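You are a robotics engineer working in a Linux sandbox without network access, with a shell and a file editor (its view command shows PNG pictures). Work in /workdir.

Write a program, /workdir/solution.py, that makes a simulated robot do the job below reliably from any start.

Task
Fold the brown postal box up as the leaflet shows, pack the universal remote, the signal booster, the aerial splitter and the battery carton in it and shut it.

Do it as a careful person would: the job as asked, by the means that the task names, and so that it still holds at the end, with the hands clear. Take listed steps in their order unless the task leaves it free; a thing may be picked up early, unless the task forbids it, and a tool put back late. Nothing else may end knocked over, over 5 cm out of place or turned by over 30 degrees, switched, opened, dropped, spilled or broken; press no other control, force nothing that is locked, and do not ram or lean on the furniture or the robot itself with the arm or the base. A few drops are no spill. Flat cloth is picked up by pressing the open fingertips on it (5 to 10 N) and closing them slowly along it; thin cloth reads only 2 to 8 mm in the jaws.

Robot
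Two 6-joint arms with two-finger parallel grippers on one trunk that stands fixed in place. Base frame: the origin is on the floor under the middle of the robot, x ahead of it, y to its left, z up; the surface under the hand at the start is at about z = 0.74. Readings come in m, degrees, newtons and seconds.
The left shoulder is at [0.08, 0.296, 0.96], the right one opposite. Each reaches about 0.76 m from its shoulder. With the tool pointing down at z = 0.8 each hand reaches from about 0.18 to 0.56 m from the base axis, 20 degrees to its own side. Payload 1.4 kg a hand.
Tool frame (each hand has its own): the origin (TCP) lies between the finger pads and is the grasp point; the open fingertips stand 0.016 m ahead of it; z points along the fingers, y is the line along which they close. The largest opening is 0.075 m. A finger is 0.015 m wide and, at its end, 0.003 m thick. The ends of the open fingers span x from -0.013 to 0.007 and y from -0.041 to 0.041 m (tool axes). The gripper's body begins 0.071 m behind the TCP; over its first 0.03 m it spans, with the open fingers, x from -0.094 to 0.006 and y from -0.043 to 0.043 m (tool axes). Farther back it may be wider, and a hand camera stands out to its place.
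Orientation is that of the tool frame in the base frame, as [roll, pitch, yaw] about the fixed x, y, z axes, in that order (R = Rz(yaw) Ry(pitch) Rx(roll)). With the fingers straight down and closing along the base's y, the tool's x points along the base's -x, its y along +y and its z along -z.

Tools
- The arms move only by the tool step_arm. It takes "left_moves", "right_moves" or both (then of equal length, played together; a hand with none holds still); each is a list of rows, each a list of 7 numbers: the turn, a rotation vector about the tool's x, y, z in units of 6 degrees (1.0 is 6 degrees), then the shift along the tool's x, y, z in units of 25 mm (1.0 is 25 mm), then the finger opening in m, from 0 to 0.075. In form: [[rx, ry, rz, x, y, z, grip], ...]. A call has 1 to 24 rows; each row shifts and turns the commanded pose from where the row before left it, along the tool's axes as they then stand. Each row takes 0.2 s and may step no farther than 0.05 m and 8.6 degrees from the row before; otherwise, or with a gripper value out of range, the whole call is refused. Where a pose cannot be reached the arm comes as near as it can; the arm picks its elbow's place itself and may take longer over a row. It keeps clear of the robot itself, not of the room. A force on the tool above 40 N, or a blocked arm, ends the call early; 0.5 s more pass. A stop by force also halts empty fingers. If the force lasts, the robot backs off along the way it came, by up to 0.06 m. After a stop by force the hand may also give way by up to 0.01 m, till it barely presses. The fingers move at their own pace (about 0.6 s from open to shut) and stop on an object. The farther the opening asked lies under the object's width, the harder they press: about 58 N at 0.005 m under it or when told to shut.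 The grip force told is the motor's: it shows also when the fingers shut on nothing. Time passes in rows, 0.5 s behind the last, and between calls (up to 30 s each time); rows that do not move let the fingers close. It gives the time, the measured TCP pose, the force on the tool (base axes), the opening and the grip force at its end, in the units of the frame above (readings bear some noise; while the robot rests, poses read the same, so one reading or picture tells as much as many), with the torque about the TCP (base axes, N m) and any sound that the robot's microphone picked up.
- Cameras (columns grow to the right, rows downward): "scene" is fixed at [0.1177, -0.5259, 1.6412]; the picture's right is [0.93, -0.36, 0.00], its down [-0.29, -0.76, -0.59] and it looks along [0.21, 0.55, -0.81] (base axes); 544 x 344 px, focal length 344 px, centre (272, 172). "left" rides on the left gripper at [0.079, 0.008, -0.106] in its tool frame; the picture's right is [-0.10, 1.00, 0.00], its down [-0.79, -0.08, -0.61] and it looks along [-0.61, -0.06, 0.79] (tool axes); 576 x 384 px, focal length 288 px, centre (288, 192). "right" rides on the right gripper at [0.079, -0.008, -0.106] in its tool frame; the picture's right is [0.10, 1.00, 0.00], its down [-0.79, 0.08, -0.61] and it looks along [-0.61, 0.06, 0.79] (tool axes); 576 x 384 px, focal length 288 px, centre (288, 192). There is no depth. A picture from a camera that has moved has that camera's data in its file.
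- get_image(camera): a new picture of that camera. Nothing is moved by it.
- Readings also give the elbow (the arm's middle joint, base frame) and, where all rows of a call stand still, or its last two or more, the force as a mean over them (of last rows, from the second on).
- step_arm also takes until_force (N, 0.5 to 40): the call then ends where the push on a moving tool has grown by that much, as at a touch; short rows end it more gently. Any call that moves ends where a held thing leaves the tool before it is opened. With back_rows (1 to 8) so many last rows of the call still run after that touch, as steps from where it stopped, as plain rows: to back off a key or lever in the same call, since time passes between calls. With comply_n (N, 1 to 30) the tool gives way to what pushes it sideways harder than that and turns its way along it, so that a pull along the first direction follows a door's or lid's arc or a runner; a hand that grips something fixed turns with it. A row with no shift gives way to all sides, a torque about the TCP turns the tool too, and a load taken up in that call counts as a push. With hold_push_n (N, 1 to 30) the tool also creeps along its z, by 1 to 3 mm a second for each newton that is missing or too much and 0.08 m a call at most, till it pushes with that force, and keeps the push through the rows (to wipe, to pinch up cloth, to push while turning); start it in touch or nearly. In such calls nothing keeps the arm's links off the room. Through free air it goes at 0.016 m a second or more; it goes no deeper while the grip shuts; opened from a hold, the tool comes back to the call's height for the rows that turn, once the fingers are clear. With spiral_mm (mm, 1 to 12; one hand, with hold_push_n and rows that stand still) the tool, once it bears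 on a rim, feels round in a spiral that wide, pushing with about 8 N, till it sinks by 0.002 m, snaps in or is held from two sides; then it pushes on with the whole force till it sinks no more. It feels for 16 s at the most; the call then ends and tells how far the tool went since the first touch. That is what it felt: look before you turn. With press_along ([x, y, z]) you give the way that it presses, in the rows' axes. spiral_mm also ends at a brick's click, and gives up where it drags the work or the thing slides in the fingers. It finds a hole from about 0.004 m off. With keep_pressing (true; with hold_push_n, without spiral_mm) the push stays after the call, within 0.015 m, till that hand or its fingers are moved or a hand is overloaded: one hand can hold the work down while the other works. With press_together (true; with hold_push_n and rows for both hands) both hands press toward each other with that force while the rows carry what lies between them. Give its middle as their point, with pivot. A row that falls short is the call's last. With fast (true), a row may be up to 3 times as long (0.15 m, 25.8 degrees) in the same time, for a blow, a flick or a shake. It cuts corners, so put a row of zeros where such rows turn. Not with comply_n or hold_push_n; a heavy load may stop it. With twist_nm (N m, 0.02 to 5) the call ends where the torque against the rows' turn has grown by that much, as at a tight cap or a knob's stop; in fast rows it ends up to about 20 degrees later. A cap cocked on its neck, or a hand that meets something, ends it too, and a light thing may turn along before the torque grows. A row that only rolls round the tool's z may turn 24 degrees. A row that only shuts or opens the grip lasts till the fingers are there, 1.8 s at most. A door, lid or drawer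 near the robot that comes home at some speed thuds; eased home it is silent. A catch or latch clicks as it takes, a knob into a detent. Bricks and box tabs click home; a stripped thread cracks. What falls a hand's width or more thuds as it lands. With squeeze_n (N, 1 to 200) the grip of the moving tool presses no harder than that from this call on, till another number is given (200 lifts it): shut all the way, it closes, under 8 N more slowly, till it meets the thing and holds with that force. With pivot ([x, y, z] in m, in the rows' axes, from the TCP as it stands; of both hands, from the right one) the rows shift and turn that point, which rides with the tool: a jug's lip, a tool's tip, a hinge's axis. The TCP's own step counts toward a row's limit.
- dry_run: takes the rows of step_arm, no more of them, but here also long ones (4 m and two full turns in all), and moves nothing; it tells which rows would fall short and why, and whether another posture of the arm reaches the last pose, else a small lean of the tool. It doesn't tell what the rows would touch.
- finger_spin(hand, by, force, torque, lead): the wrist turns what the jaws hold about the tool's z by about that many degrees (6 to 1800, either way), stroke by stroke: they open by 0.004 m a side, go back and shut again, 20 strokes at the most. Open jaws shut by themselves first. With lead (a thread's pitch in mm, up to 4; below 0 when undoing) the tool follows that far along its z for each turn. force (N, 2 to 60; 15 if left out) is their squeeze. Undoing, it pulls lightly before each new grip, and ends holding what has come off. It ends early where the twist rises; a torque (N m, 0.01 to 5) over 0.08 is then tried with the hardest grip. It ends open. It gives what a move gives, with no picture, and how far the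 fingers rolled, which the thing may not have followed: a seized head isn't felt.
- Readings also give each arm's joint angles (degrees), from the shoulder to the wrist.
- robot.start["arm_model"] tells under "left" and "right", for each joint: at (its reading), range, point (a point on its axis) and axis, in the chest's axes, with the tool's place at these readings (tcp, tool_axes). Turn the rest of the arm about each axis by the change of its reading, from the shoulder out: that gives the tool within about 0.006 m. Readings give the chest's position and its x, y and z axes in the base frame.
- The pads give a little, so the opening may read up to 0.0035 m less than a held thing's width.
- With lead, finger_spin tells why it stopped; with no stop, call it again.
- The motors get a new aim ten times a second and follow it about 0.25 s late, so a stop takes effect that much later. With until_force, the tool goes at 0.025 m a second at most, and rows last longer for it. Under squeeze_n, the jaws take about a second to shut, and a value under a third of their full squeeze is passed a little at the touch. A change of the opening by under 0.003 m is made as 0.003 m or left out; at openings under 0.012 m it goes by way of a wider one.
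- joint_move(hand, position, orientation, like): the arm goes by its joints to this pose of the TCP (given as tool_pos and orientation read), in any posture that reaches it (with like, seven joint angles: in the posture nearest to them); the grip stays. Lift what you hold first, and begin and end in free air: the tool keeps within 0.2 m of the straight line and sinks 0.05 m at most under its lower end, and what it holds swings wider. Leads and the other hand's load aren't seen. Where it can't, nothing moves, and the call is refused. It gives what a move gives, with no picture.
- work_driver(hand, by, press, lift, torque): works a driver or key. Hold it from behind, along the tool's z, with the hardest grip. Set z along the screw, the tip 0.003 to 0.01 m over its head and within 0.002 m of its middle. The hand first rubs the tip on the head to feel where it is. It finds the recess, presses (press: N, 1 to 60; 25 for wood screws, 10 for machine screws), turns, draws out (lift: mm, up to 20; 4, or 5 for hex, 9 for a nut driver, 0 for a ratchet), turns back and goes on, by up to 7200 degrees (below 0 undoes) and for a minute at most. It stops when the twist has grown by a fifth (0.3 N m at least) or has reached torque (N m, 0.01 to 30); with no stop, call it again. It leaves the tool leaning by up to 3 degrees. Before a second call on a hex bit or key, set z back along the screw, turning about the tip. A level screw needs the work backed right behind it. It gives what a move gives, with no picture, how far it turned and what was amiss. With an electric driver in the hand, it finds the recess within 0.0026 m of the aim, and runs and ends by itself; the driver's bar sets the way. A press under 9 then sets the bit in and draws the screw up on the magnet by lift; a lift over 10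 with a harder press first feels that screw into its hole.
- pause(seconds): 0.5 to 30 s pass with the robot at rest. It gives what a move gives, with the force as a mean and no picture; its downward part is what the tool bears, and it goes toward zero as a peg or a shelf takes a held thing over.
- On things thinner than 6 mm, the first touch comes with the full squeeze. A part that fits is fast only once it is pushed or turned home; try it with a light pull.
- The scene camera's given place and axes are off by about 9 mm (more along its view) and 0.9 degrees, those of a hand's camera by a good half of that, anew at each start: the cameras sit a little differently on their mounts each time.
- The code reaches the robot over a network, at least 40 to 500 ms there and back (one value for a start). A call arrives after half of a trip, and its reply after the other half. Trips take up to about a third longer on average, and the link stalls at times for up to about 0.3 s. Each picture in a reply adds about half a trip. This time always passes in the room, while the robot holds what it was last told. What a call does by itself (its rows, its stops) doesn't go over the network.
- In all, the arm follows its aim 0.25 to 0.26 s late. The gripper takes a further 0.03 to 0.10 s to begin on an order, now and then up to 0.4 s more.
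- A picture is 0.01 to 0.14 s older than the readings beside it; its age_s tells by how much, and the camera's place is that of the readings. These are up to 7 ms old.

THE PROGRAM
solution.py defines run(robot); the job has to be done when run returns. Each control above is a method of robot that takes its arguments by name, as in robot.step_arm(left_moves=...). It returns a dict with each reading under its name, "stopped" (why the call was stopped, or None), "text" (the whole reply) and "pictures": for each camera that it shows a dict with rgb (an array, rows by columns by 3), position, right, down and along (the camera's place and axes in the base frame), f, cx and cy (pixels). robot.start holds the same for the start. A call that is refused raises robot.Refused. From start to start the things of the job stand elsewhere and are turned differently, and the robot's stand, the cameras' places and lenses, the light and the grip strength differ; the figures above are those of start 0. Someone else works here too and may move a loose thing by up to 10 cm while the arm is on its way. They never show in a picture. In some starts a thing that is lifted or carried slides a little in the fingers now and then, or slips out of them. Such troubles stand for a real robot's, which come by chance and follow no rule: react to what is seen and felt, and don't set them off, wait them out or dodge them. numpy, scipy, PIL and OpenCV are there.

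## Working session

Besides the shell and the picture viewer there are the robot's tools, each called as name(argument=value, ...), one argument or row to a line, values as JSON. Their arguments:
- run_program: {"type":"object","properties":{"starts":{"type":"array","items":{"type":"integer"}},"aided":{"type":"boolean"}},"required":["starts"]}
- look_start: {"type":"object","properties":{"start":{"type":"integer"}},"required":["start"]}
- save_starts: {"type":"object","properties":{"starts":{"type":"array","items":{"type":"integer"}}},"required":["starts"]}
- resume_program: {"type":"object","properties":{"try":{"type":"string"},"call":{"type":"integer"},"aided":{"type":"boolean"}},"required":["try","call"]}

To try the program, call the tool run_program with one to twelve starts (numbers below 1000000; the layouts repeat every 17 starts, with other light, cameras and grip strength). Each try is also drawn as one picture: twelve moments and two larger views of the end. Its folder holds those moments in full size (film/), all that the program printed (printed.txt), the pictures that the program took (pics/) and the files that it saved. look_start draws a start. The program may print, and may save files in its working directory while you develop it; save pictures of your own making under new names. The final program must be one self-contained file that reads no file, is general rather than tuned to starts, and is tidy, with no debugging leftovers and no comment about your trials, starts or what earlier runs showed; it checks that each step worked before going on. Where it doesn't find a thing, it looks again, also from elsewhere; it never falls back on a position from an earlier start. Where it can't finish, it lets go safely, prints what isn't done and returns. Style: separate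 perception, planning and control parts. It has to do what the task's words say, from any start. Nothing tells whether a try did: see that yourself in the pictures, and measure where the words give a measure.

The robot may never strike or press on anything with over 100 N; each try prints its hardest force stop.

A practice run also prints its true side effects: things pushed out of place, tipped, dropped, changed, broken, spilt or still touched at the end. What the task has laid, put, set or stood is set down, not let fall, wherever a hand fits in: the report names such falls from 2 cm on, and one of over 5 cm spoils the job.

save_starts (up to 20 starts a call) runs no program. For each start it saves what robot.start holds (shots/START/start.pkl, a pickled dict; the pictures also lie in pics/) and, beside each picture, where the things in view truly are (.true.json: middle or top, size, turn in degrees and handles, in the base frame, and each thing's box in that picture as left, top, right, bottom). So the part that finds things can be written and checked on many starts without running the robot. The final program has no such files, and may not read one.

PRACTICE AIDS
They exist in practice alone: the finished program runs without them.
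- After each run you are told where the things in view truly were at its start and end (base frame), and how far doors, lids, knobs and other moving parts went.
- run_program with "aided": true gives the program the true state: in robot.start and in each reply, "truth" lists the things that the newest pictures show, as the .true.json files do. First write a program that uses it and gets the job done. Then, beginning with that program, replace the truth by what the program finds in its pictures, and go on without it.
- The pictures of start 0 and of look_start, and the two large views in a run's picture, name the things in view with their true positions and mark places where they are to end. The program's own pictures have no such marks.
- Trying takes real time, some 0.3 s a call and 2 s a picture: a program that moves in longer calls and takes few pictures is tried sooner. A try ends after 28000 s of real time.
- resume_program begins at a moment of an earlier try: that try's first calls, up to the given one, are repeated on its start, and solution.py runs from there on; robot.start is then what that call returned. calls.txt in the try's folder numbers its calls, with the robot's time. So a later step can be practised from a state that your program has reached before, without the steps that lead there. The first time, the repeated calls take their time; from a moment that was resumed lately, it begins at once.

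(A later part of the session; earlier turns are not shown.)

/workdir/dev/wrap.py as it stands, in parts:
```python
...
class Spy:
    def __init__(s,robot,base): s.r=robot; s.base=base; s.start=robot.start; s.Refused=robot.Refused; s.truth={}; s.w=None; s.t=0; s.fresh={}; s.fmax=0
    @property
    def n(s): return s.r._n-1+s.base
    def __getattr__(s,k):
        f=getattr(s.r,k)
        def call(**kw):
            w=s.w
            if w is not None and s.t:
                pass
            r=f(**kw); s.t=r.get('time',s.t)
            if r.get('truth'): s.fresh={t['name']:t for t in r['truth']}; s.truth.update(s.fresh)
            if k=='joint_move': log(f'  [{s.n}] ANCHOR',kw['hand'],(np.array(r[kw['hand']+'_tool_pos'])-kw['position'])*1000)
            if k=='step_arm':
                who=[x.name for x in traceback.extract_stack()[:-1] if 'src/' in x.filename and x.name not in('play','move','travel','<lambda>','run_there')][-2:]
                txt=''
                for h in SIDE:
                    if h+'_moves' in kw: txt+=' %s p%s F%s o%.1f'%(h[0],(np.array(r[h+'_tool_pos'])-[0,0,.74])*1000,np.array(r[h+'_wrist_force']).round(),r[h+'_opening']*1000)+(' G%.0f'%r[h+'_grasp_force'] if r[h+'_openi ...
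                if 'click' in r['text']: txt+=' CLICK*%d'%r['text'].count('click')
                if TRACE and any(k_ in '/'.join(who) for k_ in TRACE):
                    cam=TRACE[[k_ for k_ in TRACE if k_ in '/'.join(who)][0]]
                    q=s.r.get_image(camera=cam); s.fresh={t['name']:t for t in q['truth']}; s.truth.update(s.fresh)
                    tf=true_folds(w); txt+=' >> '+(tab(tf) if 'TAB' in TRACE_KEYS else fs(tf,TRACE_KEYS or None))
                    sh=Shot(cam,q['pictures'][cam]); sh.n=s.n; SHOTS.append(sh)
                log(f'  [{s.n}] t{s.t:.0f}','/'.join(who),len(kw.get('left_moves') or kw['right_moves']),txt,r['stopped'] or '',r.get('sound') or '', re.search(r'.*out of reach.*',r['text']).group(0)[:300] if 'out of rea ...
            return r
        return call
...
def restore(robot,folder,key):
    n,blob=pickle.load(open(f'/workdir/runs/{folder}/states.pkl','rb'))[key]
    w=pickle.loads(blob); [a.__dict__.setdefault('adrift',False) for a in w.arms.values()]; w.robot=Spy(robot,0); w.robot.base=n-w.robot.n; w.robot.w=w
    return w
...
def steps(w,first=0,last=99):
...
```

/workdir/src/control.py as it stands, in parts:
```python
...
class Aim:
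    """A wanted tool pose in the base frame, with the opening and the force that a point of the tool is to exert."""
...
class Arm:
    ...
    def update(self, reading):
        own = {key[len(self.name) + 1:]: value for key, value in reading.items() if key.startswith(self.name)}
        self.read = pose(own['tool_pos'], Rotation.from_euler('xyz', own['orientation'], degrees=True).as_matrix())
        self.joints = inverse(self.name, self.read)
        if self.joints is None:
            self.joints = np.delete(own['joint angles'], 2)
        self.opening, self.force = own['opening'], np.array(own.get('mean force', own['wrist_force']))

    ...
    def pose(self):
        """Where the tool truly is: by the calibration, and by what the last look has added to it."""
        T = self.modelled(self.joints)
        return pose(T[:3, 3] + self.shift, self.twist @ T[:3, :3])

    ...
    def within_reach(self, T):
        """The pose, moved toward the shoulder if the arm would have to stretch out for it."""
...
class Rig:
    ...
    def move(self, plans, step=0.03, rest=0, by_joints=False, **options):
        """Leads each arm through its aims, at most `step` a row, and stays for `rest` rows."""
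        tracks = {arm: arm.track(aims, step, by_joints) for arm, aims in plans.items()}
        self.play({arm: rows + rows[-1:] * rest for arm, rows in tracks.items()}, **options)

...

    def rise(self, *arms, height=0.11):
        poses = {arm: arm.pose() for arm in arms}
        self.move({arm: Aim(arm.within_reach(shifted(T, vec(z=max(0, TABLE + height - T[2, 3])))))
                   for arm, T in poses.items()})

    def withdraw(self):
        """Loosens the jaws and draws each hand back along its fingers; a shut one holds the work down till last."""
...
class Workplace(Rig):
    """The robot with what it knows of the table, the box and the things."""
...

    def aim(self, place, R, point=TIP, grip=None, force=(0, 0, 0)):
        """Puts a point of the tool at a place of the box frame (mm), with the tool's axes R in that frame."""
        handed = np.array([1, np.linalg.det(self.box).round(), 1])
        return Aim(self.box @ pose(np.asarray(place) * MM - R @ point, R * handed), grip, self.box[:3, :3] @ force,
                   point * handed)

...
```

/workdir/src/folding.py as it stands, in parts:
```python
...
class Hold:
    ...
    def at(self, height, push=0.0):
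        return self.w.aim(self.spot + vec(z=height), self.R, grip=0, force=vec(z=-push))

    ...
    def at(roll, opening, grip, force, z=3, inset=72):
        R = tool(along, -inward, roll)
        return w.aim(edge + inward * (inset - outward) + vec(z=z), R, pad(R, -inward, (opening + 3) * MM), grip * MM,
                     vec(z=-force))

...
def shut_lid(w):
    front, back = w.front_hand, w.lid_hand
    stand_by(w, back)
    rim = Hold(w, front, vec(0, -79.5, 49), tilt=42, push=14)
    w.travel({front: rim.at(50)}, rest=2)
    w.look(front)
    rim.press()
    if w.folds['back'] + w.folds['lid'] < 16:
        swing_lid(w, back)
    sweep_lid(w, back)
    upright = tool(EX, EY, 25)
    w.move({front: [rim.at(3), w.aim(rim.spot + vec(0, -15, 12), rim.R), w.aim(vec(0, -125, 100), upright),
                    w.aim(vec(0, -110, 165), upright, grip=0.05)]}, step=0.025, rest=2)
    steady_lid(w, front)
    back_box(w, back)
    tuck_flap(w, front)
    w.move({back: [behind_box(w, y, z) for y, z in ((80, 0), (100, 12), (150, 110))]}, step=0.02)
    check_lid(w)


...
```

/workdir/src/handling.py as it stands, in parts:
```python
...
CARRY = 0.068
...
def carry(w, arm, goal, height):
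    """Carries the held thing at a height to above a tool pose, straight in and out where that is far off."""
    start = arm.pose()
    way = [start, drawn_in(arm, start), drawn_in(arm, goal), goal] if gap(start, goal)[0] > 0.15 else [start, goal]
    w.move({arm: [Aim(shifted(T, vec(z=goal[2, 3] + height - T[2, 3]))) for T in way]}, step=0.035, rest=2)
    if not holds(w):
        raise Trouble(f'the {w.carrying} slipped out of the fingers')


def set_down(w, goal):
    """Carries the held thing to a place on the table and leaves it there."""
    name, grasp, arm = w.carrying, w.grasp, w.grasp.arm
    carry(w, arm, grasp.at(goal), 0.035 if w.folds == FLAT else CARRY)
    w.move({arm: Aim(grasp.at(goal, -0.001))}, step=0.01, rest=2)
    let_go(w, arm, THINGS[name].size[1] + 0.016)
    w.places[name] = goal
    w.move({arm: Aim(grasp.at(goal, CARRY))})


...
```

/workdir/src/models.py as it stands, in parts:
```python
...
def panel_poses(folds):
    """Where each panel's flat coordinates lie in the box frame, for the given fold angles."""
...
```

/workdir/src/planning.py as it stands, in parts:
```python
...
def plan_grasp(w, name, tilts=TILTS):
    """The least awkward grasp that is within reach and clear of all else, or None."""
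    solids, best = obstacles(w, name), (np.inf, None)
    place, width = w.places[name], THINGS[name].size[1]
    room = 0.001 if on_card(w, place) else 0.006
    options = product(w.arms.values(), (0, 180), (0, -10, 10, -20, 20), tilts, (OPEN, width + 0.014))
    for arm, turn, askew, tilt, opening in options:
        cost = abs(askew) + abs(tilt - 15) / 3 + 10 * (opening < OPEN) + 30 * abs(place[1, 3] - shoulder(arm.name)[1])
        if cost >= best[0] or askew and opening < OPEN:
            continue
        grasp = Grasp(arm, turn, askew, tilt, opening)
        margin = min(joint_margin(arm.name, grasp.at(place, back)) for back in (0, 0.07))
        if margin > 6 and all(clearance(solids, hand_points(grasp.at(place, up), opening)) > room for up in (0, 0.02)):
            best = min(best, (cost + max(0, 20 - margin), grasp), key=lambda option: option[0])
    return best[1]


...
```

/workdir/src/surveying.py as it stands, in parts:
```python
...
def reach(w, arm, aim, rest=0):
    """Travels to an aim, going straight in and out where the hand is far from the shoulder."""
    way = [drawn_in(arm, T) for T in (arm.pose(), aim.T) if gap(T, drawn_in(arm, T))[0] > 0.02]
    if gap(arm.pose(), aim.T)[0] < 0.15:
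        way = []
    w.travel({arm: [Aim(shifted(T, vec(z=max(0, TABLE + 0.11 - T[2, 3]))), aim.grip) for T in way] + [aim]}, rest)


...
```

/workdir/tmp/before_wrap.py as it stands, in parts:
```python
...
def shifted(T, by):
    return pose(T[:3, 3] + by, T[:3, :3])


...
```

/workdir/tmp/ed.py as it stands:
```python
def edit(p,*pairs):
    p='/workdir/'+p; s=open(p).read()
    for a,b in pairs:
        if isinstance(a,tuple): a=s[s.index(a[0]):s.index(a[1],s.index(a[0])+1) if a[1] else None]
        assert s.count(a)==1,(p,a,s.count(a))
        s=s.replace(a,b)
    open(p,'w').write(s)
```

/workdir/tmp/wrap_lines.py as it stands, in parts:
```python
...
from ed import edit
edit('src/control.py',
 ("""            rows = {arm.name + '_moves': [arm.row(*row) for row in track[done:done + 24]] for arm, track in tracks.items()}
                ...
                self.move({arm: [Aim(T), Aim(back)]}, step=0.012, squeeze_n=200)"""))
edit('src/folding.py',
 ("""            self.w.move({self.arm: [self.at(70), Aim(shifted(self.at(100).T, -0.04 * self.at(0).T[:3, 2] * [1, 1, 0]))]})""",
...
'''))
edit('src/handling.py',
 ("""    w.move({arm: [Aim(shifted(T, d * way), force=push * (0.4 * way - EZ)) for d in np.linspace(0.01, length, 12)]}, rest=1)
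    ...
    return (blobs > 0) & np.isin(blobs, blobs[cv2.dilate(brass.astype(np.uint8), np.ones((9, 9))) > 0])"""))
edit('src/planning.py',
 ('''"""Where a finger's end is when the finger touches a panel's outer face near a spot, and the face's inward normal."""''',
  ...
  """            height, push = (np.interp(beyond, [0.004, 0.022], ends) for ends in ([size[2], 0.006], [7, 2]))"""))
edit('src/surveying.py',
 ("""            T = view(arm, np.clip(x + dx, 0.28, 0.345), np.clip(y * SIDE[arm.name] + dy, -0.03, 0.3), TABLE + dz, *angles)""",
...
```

```bash
cd /workdir; ls tmp | head -100; ls runs | tail -12; tmp/lg runs/125_start232 | tail -80
```

```text
M0.pkl
a.png
after.pkl
b.png
before.pkl
before_wrap.py
bends.py
cal.py
cal2.py
chk7.py
cmp.py
crop.py
ds.py
e.py
e1.py
ears.py
earsim.py
ed.py
ends.py
ev.npy
ev.py
final.py
fing.py
fing2.py
fit0.pkl
fit0.py
fit1.pkl
fit1.py
fit2.py
fl
flex.py
folding_keep.py
fronts.py
gr.py
h.py
l10.png
l12.png
l14.png
l18.png
l20.png
l23.png
l25.png
l31.png
l34.png
l36.png
l43.png
l45.png
l48.png
l50.png
l56.png
l59.png
l6.png
l61.png
l68.png
l70.png
l73.png
l75.png
l8.png
l81.png
l84.png
l86.png
lay.py
leaf1.png
leaf15.png
leaf16.png
leaf3.png
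lf.py
lg
lifts.py
m.png
m2.py
mk.py
mkset.py
mock.py
mont.py
ns
obs.pkl
ortho.py
ortho2.py
ov.py
piccall.py
plan.png
r1.txt
r2.txt
r_new.pkl
r_old.pkl
reachmap.py
rec.pkl
rehearse.py
relook.py
set.pkl
show.py
shut_ok.py
st.py
st2.py
state_a.pkl
state_b.pkl
state_c.pkl
state_d.pkl
state_e.pkl
120_start233
120_start234
120_start235
120_start236
121_start230
121_start231
121_start232
121_start234
122_start232
123_start232
124_start232
125_start232sed: can't read /workdir/runs/runs/125_start232/log.txt: No such file or directory
```

```bash
cd /workdir && tmp/lg 125_start232 | cut -c1-260 | tail -130
```

```text
 [446] SIGHT l universal remote q56.4 ov0.97 sh0.85 moved [-5.8 2.2] err [-7.6 5.2]
 [447] t649 pick_up/take_hold 8 l p[407.9 321.4 25.9] F[-0. -0. 1.] o75.2 
 [448] t652 pick_up/take_hold 4 l p[408.7 320.7 25.8] F[-1. -0. 2.] o41.6 G25 
 [449] t653 pack/pick_up 2 l p[408.4 320.8 37.2] F[-0. 0. -4.] o41.6 G25 
 [450] t657 put_in_box/carry 14 l p[400.7 54.9 97.2] F[-4. 3. 1.] o41.6 G25 
 [451] LOOK l sup 108 ag 0 shift [ 0.4 -0.2 1.5] dbox [ 0.1 -1.3] boxerr [ 0.2 -2.2] 0.5 | true back=4 flap=66 wing+=93 
 [452] t660 put_in_box/lay_down 12 l p[398.4 56.4 30.1] F[-1. -0. 8.] o41.6 G25 
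 [453] t662 lay_down/let_go 4 l p[398.4 55.6 28. ] F[1. 1. 2.] o46.4 
 [454] t662 lay_down/let_go 1 l p[398.3 55.6 27.9] F[-0. 1. 1.] o46.4 
 [455] t664 put_in_box/lay_down 6 l p[399.3 55.6 84.8] F[ 0. -0. -1.] o46.4 
 [456] t666 put_in_box/lay_down 4 l p[399.3 56.6 125.9] F[ 3. -3. -1.] o74.8 
 [457] SIGHT l universal remote q32.1 ov0.97 sh0.78 moved [ 3.6 -0.3] err [-1.2 1.9]
== [457] t666 14 packing the universal remote: box(394,31,-90) back=4 flap=66 lid=6 wing+=93 wing-=98 mote[ -4.5 -31.1 12. ]/0
 [458] t667 locate/rise 1 l p[399.3 56.7 126. ] F[ 3. -2. -0.] o74.8 
 [459] t670 locate/reach 13 l p[287.6 309.9 132.2] F[ 1. 0. -0.] o74.8 
 [460] SIGHT l battery carton q41.7 ov0.92 sh1.00 moved [ 0.1 -0.1] err [-3.1 4.1]
 [461] t671 locate/rise 1 l p[286.2 310.5 133.8] F[ 3. -1. -0.] o74.8 
 [462] t672 locate/reach 4 l p[286.3 308.6 132.5] F[-2. 0. -1.] o74.8 
 [463] SIGHT l battery carton q42.0 ov0.93 sh1.00 moved [ 0.5 -1. ] err [-2.6 3.1]
 [464] t674 pick_up/reach 3 l p[231.5 346.9 109.8] F[-0. -0. 2.] o74.8 
 [465] t675 set_aside/pick_up 5 l p[229.4 343.4 64.3] F[-0. -0. 2.] o74.8 
 [466] SIGHT l battery carton q55.1 ov0.95 sh1.00 moved [-1.9 -1. ] err [-4.5 2. ]
 [467] t678 pick_up/take_hold 8 l p[226.6 340.8 18.8] F[-0. 1. 1.] o67.6 
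 [468] t680 pick_up/take_hold 4 l p[228.2 341.6 17.4] F[-1. 1. -1.] o53.6 G10 
 [469] t681 set_aside/pick_up 2 l p[229.2 341.9 30.7] F[-1. 1. -2.] o53.6 G10 
 [470] t684 set_down/carry 14 l p[326.1 321.5 87.7] F[-4. -1. -1.] o53.6 G10 
 [471] t687 set_aside/set_down 9 l p[323.6 322.8 19.8] F[-1. -0. 1.] o53.6 G10 
 [472] t688 set_down/let_go 4 l p[323.6 323.1 19.9] F[-1. 0. 1.] o69.6 
 [473] t689 set_down/let_go 1 l p[323.6 323.1 19.8] F[-1. 1. 2.] o69.6 
 [474] t690 set_aside/set_down 3 l p[326.8 323.1 83.4] F[-0. -1. -2.] o69.6 
 [475] t691 locate/rise 1 l p[327.8 322.3 107. ] F[ 0. -0. -1.] o69.6 
 [476] t693 locate/reach 6 l p[289.8 321.9 134.7] F[ 2. -1. 0.] o72.8 
 [477] SIGHT l battery carton q36.8 ov0.92 sh1.00 moved [ 0.6 -1.5] err [-0.8 2.7]
 [478] t694 pick_up/reach 2 l p[308.7 322. 115.3] F[ 3. -0. -1.] o72.8 
 [479] t696 pack/pick_up 5 l p[317.6 322.6 71.1] F[-0. 0. 2.] o72.8 
 [480] SIGHT l battery carton q55.8 ov0.93 sh1.00 moved [-1.2 -0.5] err [-2. 2.2]
 [481] t698 pick_up/take_hold 8 l p[315. 322.2 26.2] F[-0. -0. 3.] o72.8 
 [482] t701 pick_up/take_hold 4 l p[316.3 321.8 25. ] F[-3. -0. 1.] o53.6 G10 
 [483] t702 pack/pick_up 2 l p[317.2 322.6 39.7] F[ 1. 0. -3.] o53.6 G10 
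 [484] t706 put_in_box/carry 15 l p[378.6 -6.4 98.6] F[-4. 3. -0.] o53.6 G10 
 [485] LOOK l sup 159 ag 0 shift [0.3 0.1 0.7] dbox [0.4 0.1] boxerr [ 0.6 -2.2] 0.3 | true back=4 lid=6 wing+=93 
 [486] t709 put_in_box/lay_down 12 l p[376.8 -3.3 30.2] F[-3. 0. 5.] o53.6 G10 
 [487] t711 lay_down/let_go 4 l p[377.4 -4.8 29.7] F[-0. 0. 2.] o58.8 
 [488] t711 lay_down/let_go 1 l p[377.4 -4.8 29.7] F[-1. 1. 1.] o58.8 
 [489] t713 put_in_box/lay_down 6 l p[379.5 -6.7 85.5] F[ 1. 0. -3.] o58.8 
 [490] t715 put_in_box/lay_down 4 l p[378.3 -4.8 127.2] F[ 0. 1. -3.] o74.8 
 [491] SIGHT l battery carton q54.8 ov0.96 sh1.00 moved [1.5 0.5] err [1.2 0.9]
== [491] t715 15 packing the battery carton: box(393,31,-91) back=4 flap=66 lid=6 wing+=93 wing-=98 mote[ -4.5 -31.1 12. ]/0 rton[18.5 27.3 11. ]/-1
 [494] t719 locate/rise 1 r p[ 303.1 -348.2 197.8] F[-1. 0. -1.] o74.8 
 [495] t722 locate/reach 12 r p[ 290.6 -422.5 128.9] F[-2. 1. 1.] o74.8 
 [496] SIGHT r signal booster q66.1 ov0.96 sh1.00 moved [-1.4 -1.9] err [-2.3 2.3]
 [497] t723 locate/rise 1 r p[ 288.9 -422.7 128.3] F[1. 0. 1.] o74.8 
 [498] t725 locate/reach 4 r p[ 290.5 -423.5 128.2] F[-1. 1. -0.] o74.8 
 [499] SIGHT r signal booster q67.1 ov0.96 sh1.00 moved [-0.1 -0.8] err [-2.3 1.5]
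 [500] t729 pick_up/reach 16 r p[ 234.8 -447.5 105. ] F[ 3. -2. -0.] o74.8 
 [501] t730 set_aside/pick_up 5 r p[ 236.9 -448.6 61.5] F[0. 0. 2.] o74.8 
 [502] SIGHT r signal booster q72.2 ov0.93 sh1.00 moved [1.7 3.3] err [-0.7 4.8]
 [503] t733 pick_up/take_hold 8 r p[ 234.4 -445.5 16.9] F[-1. 4. 12.] o74.4 
 [504] t736 pick_up/take_hold 4 r p[ 238.9 -448. 16.5] F[-0. 2. 8.] o45.6 G24 
 [505] t737 set_aside/pick_up 2 r p[ 239.3 -447.9 27.7] F[ 0. 0. -3.] o45.6 G24 
 [506] t740 set_down/carry 11 r p[ 326.5 -461.6 82.2] F[-3. 2. 0.] o45.6 G24 
 [507] t742 set_aside/set_down 9 r p[ 323.1 -460.4 15.3] F[-1. 2. 6.] o45.6 G24 
 [508] t744 set_down/let_go 4 r p[ 323.4 -455.6 15.9] F[2. 2. 8.] o61.2 
 [509] t744 set_down/let_go 1 r p[ 323.4 -455.6 15.9] F[2. 2. 8.] o61.2 
 [510] t746 set_aside/set_down 3 r p[ 328. -459.4 79.1] F[ 0. -0. -2.] o61.6 
 [511] t746 locate/rise 1 r p[ 331.4 -460.1 103.4] F[ 0. -1. -2.] o61.6 
 [512] t748 locate/reach 8 r p[ 296.4 -446.4 128.2] F[ 4. -2. -1.] o72.4 
 [513] SIGHT r signal booster q57.3 ov0.94 sh1.00 moved [-0.3 -1.1] err [-0.2 -1.8]
 [514] t750 pick_up/reach 5 r p[ 315.7 -462.2 108.6] F[ 4. -2. -1.] o72.4 
 [515] t752 pack/pick_up 5 r p[ 317.9 -464.1 64.4] F[1. 0. 2.] o72.4 
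 [516] SIGHT r signal booster q76.6 ov0.93 sh1.00 moved [-1.8 -0.3] err [-1.9 -2.2]
 [517] t755 pick_up/take_hold 8 r p[ 313.4 -461.9 20.1] F[-1. 2. 13.] o74.8 
 [518] t757 pick_up/take_hold 4 r p[ 315.3 -466.8 19.9] F[-3. 2. 6.] o45.6 G23 
 [519] t758 pack/pick_up 2 r p[ 317.6 -466. 30.1] F[ 0. 0. -2.] o45.6 G23 
 [520] t763 put_in_box/carry 21 r p[441.7 14.6 93.9] F[-5. -4. -1.] o45.6 G23 
 [521] LOOK r sup 113 ag 0 shift [-0.1 0.3 0.4] dbox [-0.9 0.5] boxerr [-0.4 -1.7] -0.1 | true back=4 wing-=98 lid=6 
 [522] t766 put_in_box/lay_down 12 r p[433.9 10.4 23. ] F[-3. -4. 3.] o45.6 G22 
 [523] t768 lay_down/let_go 4 r p[435. 12. 23.] F[2. 0. 2.] o50.4 
 [524] t769 lay_down/let_go 1 r p[435. 12. 23.] F[2. 1. 2.] o50.4 
 [525] t771 put_in_box/lay_down 6 r p[436.5 13.4 80.2] F[ 1. 0. -1.] o50.4 
 [526] t772 put_in_box/lay_down 4 r p[435.9 13.2 120.4] F[ 3. 1. -1.] o74.4 
 [527] SIGHT r signal booster q62.4 ov0.92 sh1.00 moved [ 1.7 -0.7] err [8.5 1.2]
== [527] t772 16 packing the signal booster: box(394,31,-91) back=4 flap=66 lid=6 wing+=93 wing-=98 mote[ -4.5 -31.1 12. ]/0 rton[21.5 27.4 11. ]/0 ster[-36.5 29.4 14. ]/
 [528] t773 locate/rise 1 r p[432.4 11.7 116.2] F[4. 3. 0.] o74.4 
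 [529] t777 locate/reach 15 r p[ 484.7 -391.4 131.8] F[-5. 2. -0.] o74.4 
 [530] SIGHT r aerial splitter q24.4 ov0.93 sh1.00 moved [-0.7 -4. ] err [-3.2 -2.4]
 [531] t779 pick_up/reach 5 r p[ 508.8 -395.4 111.4] F[-4. 1. -1.] o74.4 
 [532] t780 pack/pick_up 5 r p[ 512.2 -396.1 67.7] F[-1. 0. 2.] o74.4 
 [533] SIGHT r aerial splitter q19.9 ov0.83 sh1.00 moved [-1. -1.7] err [-4.2 -4.1]
 [534] t783 pick_up/take_hold 8 r p[ 511.6 -395.8 22.3] F[-1. -1. 1.] o74.4 
 [535] t785 pick_up/take_hold 4 r p[ 512. -397.2 21.7] F[-0. 0. 3.] o47.2 G24 
 [536] t786 pack/pick_up 2 r p[ 512. -397.1 31. ] F[-0. -1. -3.] o47.2 G24 
 [537] t791 put_in_box/carry 20 r p[324.3 17. 91. ] F[-3. -4. 1.] o47.2 G24 
 [538] LOOK r sup 4 ag 198 shift [0. 0. 0.] dbox [0. 0.] boxerr [-83.3 250. ] 22.9 | true flap=82 lid=13 wing-=98 wing+=92 back=2 
TROUBLE packing the aerial splitter: the box is not where, or not as, it was last seen [('put_in_box', 161), ('look', 55)]
 [539] t796 set_down/carry 19 r p[ 511.2 -398.3 88.9] F[-5. 2. 0.] o47.2 G24 
 [540] t798 free_hands/set_down 9 r p[ 509.7 -396.9 21.3] F[-3. -0. 4.] o47.2 G24 
 [541] t800 set_down/let_go 4 r p[ 511. -396.8 21.1] F[ 0. -1. 2.] o64.4 
 [542] t800 set_down/let_go 1 r p[ 511. -396.8 21.1] F[-0. -0. 2.] o64.4 
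 [543] t802 free_hands/set_down 3 r p[ 514.7 -399.2 86.4] F[ 0. -1. -1.] o64.4 
 [544] t803 free_hands/withdraw 3 l p[298. 354. 203.2] F[-0. -0. -1.] o74.8 r p[ 511.5 -397.6 88. ] F[-1. 0. -2.] o75.2 
 [545] t805 free_hands/withdraw 7 r p[ 502.4 -384.2 140.8] F[ 1. -1. -2.] o75.2 
 [546] t806 free_hands/rise 1 l p[297.1 353.5 204. ] F[2. 0. 0.] o74.8 r p[ 503.5 -383.7 159.2] F[ 1. -0. -2.] o75.2 
 [549] t811 look_closely/look_over 11 r p[294.5 -56.6 220.1] F[-3. -2. -1.] o75.2 
 [550] LOOK r sup 3 ag 285 shift [0. 0. 0.] dbox [0. 0.] boxerr [-83.3 250. ] 22.9 | true flap=67 wing+=92 wing-=98 back=4 lid=11 
 [553] t817 find_box_again/look_around 7 l p[275.7 368.9 262. ] F[-3. -1. -2.] o74.8 r p[ 281.2 -359.8 257.3] F[-3. 2. -2.] o75.2 
 [556] t821 find_box_again/look_around 14 l p[288.6 269. 265.4] F[ 4. -0. 1.] o74.8 r p[ 287.8 -260.2 255.6] F[-1. -0. -1.] o75.2 
 [559] t824 look_closely/look_over 10 r p[288.6 11.2 221.5] F[-3. -4. -2.] o75.2 
 [560] LOOK r sup 249 ag 0 shift [ 0.2 -0.7 -0.2] dbox [-1.1 14.1] boxerr [-4.5 -3.9] -0.3 | true flap=67 lid=11 wing+=92 wing-=98 back=4 
 [563] t830 look_closely/look_over 9 l p[341.8 317.4 225.9] F[ 1. -0. 2.] o74.8 
 [564] LOOK l sup 314 ag 0 shift [ 0.8 -0.3 2.4] dbox [3.5 0.9] boxerr [-1. -3.1] -0.0 | true back=4 wing+=92 
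 [567] t833 locate/rise 1 r p[ 300.4 -345.7 196.8] F[-1. -0. 0.] o75.2 
 [568] t835 locate/reach 9 r p[ 487.7 -395.3 133.4] F[-5. 2. -0.] o75.2 
 [569] SIGHT r aerial splitter q23.1 ov0.91 sh1.00 moved [ 0.1 -0.4] err [-4.1 -3.7]
 [570] t837 pick_up/reach 5 r p[ 509.1 -396.7 112.9] F[-5. 2. -0.] o75.2 
 [571] t839 pack/pick_up 5 r p[ 511.4 -397.3 68.3] F[-1. 0. 2.] o75.2 
 [572] SIGHT r aerial splitter q23.7 ov0.87 sh1.00 moved [-0.3 0.1] err [-4.4 -3.7]
 [573] t841 pick_up/take_hold 8 r p[ 512. -397.2 21.7] F[ 0. -0. 2.] o75.2 
 [574] t844 pick_up/take_hold 4 r p[ 512.1 -397.9 21.9] F[ 1. -0. 3.] o47.2 G24 
 [575] t844 pack/pick_up 2 r p[ 512.1 -397.9 31.7] F[ 2. -0. -3.] o47.2 G24 
TROUBLE packing the aerial splitter: the right arm cannot reach [0.3 0.3 0.8] [('put_in_box', 160), ('carry', 94), ('move', 153), ('track', 69)]
 [576] t846 set_down/carry 5 r p[ 510.8 -397.7 85.3] F[-0. -0. -3.] o47.2 G24 
 [577] t849 free_hands/set_down 9 r p[ 511.8 -396.8 22.4] F[-2. 0. 2.] o47.2 G24 
 [578] t850 set_down/let_go 4 r p[ 511.6 -396.9 21. ] F[ 2. -1. 1.] o64.4 
 [579] t851 set_down/let_go 1 r p[ 511.6 -396.9 20.9] F[ 1. -1. 0.] o64.4 
 [580] t852 free_hands/set_down 3 r p[ 512.6 -397.9 85.6] F[-1. 1. -2.] o64.4 
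 [581] t854 free_hands/withdraw 3 l p[297.7 355.9 204.6] F[ 1. -0. -0.] o74.8 r p[ 512.4 -398.1 88.3] F[-3. 1. -0.] o75.2 
 [582] t856 free_hands/withdraw 7 r p[ 503.8 -386.5 141.1] F[ 1. -1. -2.] o75.2 
 [583] t856 free_hands/rise 1 l p[297.1 355.5 205.8] F[3. 1. 1.] o74.8 r p[ 506.6 -387.3 158.3] F[ 1. -1. -2.] o75.2 
== [585] t860 17 packing the aerial splitter: box(422,295,-114) back=4 flap=67 lid=11 wing+=92 wing-=98 mote[ -3.4 -16.9 12. ]/-0 rton[24.2 31.6 11. ]/1 ster[-38.8 33.1 1
```

View /workdir/tmp/leaf15.png

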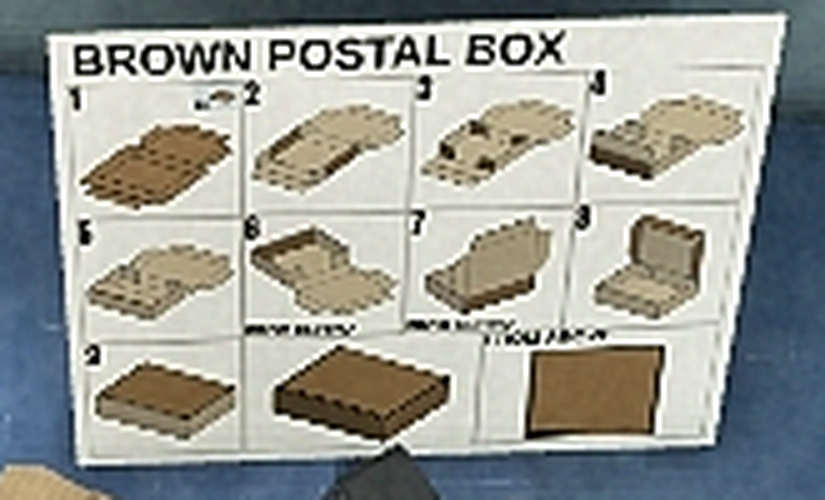

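```bash
cd /workdir && cat tmp/ed.py && ls -la --time-style=full-iso runs | grep -E " 1(19|20|21)_" | awk '{print $7,$9}' | head -24 && cat dev/slow.py && cat tmp/lg
```

```text
def edit(p,*pairs):
    p='/workdir/'+p; s=open(p).read()
    for a,b in pairs:
        if isinstance(a,tuple): a=s[s.index(a[0]):s.index(a[1],s.index(a[0])+1) if a[1] else None]
        assert s.count(a)==1,(p,a,s.count(a))
        s=s.replace(a,b)
    open(p,'w').write(s)
14:27:22.989805844 119_start220
14:24:50.665800277 119_start221
14:25:04.221800773 119_start222
14:25:25.413801547 119_start223
14:25:10.273800994 119_start224
14:23:56.933798313 119_start225
14:24:47.821800173 119_start226
14:24:17.341799059 119_start227
14:25:11.365801034 119_start228
14:24:35.889799737 119_start229
14:51:39.825859091 120_start230
14:51:54.285859619 120_start231
14:50:46.333857136 120_start232
14:50:25.561856376 120_start233
14:52:40.773861318 120_start234
14:51:28.781858687 120_start235
14:53:17.009862643 120_start236
15:05:22.813889170 121_start230
15:06:26.797891509 121_start231
15:04:54.689888142 121_start232
15:05:22.681889165 121_start234
"""Splits the moves of some functions into single aims and logs the true folds after each."""
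from wrap import *
import control
_move=Rig.move; SLOW=[]
def move(w,plans,step=0.03,rest=0,by_joints=False,**o):
    who=traceback.extract_stack()[-2].name
    if who not in SLOW or len(plans)>1: return _move(w,plans,step,rest,by_joints,**o)
    (arm,aims),=plans.items(); aims=aims if isinstance(aims,list) else [aims]
    for i,a in enumerate(aims):
        _move(w,{arm:a},step,rest if i==len(aims)-1 else 0,by_joints,**o)
        tf={}
        for cam in (w.front_hand.name,'scene'):
            if not all(k in tf for k in('back','lid')):
                q=w.robot.get_image(camera=cam); tf.update(true_folds(w))
        log('     TRUE',who,i,fs(tf,['back','lid','wing+','wing-','back ear+','back ear-','flap']))
Rig.move=move
#!/bin/bash
# compact log: tmp/lg RUNDIR [regex]
sed -E 's/ ?(bear|fear|side)[+-]=[0-9]+//g; s/ (rim|inner|front)=[0-9]+//g; s/carry_out\///; s/\| off.*//; s/  +/ /g' /workdir/runs/$1/log.txt | grep -vE "stand_by|${2:-XXXX}" | cut -c1-170
```

```bash
cd /workdir && cat > tmp/e.py <<'EOF'
import sys; sys.path.insert(0,'/workdir/tmp')
from ed import edit
edit('src/control.py',
('''    def rise(self, *arms, height=0.11):
        poses = {arm: arm.pose() for arm in arms}
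        self.move({arm: Aim(arm.within_reach(shifted(T, vec(z=max(0, TABLE + height - T[2, 3])))))
                   for arm, T in poses.items()})

''',''),
('''    def aim(self, place, R, point=TIP, grip=None, force=(0, 0, 0)):
''','''    @property
    def headroom(self):
        """The height over the table at which the fingertips, or what they carry, pass over the card."""
        tops = [(PANELS[name][3] @ T[2, :2]).max() + T[2, 3] for name, T in panel_poses(self.folds).items()]
        return np.clip(max(tops) + 0.025, 0.035, 0.12)

    def raised(self, T, height=0.11):
        """The tool pose, lifted to that height or to where the hand passes over the card."""
        return shifted(T, vec(z=max(0, TABLE + max(height, self.headroom + 0.02) - T[2, 3])))

    def rise(self, *arms, height=0.11):
        self.move({arm: Aim(arm.within_reach(self.raised(arm.pose(), height))) for arm in arms})

    def aim(self, place, R, point=TIP, grip=None, force=(0, 0, 0)):
'''))
edit('src/surveying.py',
('[Aim(shifted(T, vec(z=max(0, TABLE + 0.11 - T[2, 3]))), aim.grip) for T in way]','[Aim(w.raised(T), aim.grip) for T in way]'))
edit('src/handling.py',
('''    """Carries the held thing at a height to above a tool pose, straight in and out where that is far off."""
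    start = arm.pose()
''','''    """Carries the held thing over the card to a height above a tool pose, straight in and out where that is far off."""
    start, level = arm.pose(), goal[2, 3] + max(height, w.headroom)
'''),
('''    w.move({arm: [Aim(shifted(T, vec(z=goal[2, 3] + height - T[2, 3]))) for T in way]}, step=0.035, rest=2)
''','''    way = [shifted(T, vec(z=level - T[2, 3])) for T in way] + [shifted(goal, vec(z=height))]
    w.move({arm: [Aim(T) for T in way]}, step=0.035, rest=2)
'''),
('carry(w, arm, grasp.at(goal), 0.035 if w.folds == FLAT else CARRY)','carry(w, arm, grasp.at(goal), 0.035)'))
edit('src/planning.py',
('for back in (0, 0.07))','for back in (0, max(0.07, w.headroom)))'))
edit('src/folding.py',
('if w.folds[\'back\'] + w.folds[\'lid\'] < 16:\n        swing_lid','if w.folds[\'back\'] + w.folds[\'lid\'] < 6:\n        swing_lid'))
EOF
python tmp/e.py && cat > solution.py <<'EOF'
import sys; sys.path.insert(0,'/workdir/dev')
from slow import *
def run(robot):
    job.ATTEMPTS=2
    w=restore(robot,'125_start232',17)
    steps(w,17,17)
    SLOW.extend(['sweep_lid'])
    steps(w,18)
EOF
python -c "
import sys; sys.path.insert(0,'src')
from job import *
w=Workplace.__new__(Workplace); w.folds=dict(FLAT); print(w.headroom); w.folds.update({'side+':90}); print(w.headroom); w.folds.update(back=4,lid=6,flap=66); print(w.headroom)"
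```

```text
0.035
0.0758
0.09637326337579014
```

resume_program(
  try="125_start232",
  call=527,
  aided=true,
)

```text
start 232: the program ran to its end; ended at 870 s after 72 calls; force stops 0; side effects: none; picture: runs/126_start232/film.png
truly, at the start (base frame, m): brown postal box middle [0.387, -0.045, 0.741], turned 169.0 degrees; universal remote middle [0.417, 0.315, 0.749], turned 64.0 degrees; brown postal box inside top [0.387, -0.047, 0.743], turned 169.0 degrees; aerial splitter middle [0.513, -0.398, 0.748], turned 40.0 degrees; battery carton middle [0.239, 0.331, 0.748], turned 75.0 degrees; brown postal box right front ear middle [0.284, 0.084, 0.741], turned to -0.0 degrees (shut 90.0, open 0.0); brown postal box wall top middle [0.412, 0.086, 0.741], turned to -0.0 degrees (shut 90.0, open 0.0); brown postal box front wall middle [0.407, 0.059, 0.741], turned to -0.0 degrees (shut 90.0, open 0.0); brown postal box inner wall middle [0.418, 0.113, 0.741], turned to -0.0 degrees (shut 90.0, open 0.0); brown postal box lid middle [0.348, -0.249, 0.741], turned to 0.0 degrees (shut 90.0, open 0.0); brown postal box back wall middle [0.367, -0.15, 0.741], turned to -0.0 degrees (shut 90.0, open 0.0); brown postal box right side middle [0.263, -0.022, 0.741], turned to 0.0 degrees (shut 90.0, open 0.0); brown postal box right lid wing middle [0.234, -0.23, 0.741], turned to 0.0 degrees (shut 90.0, open 0.0); brown postal box right back ear middle [0.244, -0.126, 0.741], turned to 0.0 degrees (shut 90.0, open 0.0); brown postal box lid flap middle [0.33, -0.344, 0.741], turned to 0.0 degrees (shut 90.0, open 0.0); brown postal box left lid wing middle [0.462, -0.274, 0.741], turned to 0.0 degrees (shut 90.0, open 0.0)
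truly, at the end (base frame, m): brown postal box middle [0.403, 0.035, 0.741], turned 179.0 degrees; universal remote middle [0.409, 0.067, 0.752], turned 88.0 degrees; brown postal box wall top middle [0.404, 0.114, 0.79], turned to 91.8 degrees (shut 90.0, open 0.0); brown postal box front wall middle [0.405, 0.117, 0.766], turned to 89.4 degrees (shut 90.0, open 0.0); brown postal box inner wall middle [0.404, 0.11, 0.766], turned to 87.4 degrees (shut 90.0, open 0.0); brown postal box lid flap middle [0.404, 0.106, 0.772], turned to 87.5 degrees (shut 90.0, open 0.0); brown postal box back wall middle [0.402, -0.047, 0.766], turned to 87.4 degrees (shut 90.0, open 0.0); brown postal box lid middle [0.403, 0.028, 0.791], turned to 92.0 degrees (shut 90.0, open 0.0); brown postal box left side middle [0.505, 0.034, 0.766], turned to 89.5 degrees (shut 90.0, open 0.0)
truly, parts that move: brown postal box right front ear turns from 90 (shut) to 0 (open) degrees: -0 at the start, -0 to -0 on the way, -0 at the end; brown postal box wall top turns from 90 (shut) to 0 (open) degrees: -0 at the start, -0 to 91.8 on the way, 91.8 at the end; brown postal box front wall turns from 90 (shut) to 0 (open) degrees: -0 at the start, -0 to 89.5 on the way, 89.4 at the end; brown postal box inner wall turns from 90 (shut) to 0 (open) degrees: -0 at the start, -0 to 87.4 on the way, 87.4 at the end; brown postal box lid turns from 90 (shut) to 0 (open) degrees: 0 at the start, 0 to 92 on the way, 92 at the end; brown postal box back wall turns from 90 (shut) to 0 (open) degrees: -0 at the start, -0 to 90.5 on the way, 87.4 at the end; brown postal box right side turns from 90 (shut) to 0 (open) degrees: 0 at the start, 0 to 89.6 on the way, 89.6 at the end; brown postal box right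 lid wing turns from 90 (shut) to 0 (open) degrees: 0 at the start, 0 to 165.3 on the way, 91.3 at the end
OK 17 [] bear-=88 side-=90 rim=92 back=4 inner=87 front=89 side+=90 wing-=98 lid=6 wing+=93 flap=66 bear+=89
OK 18 [] bear-=89 side-=90 rim=92 back=87 inner=87 front=89 side+=90 wing-=96 lid=92 wing+=91 flap=88 bear+=90
```

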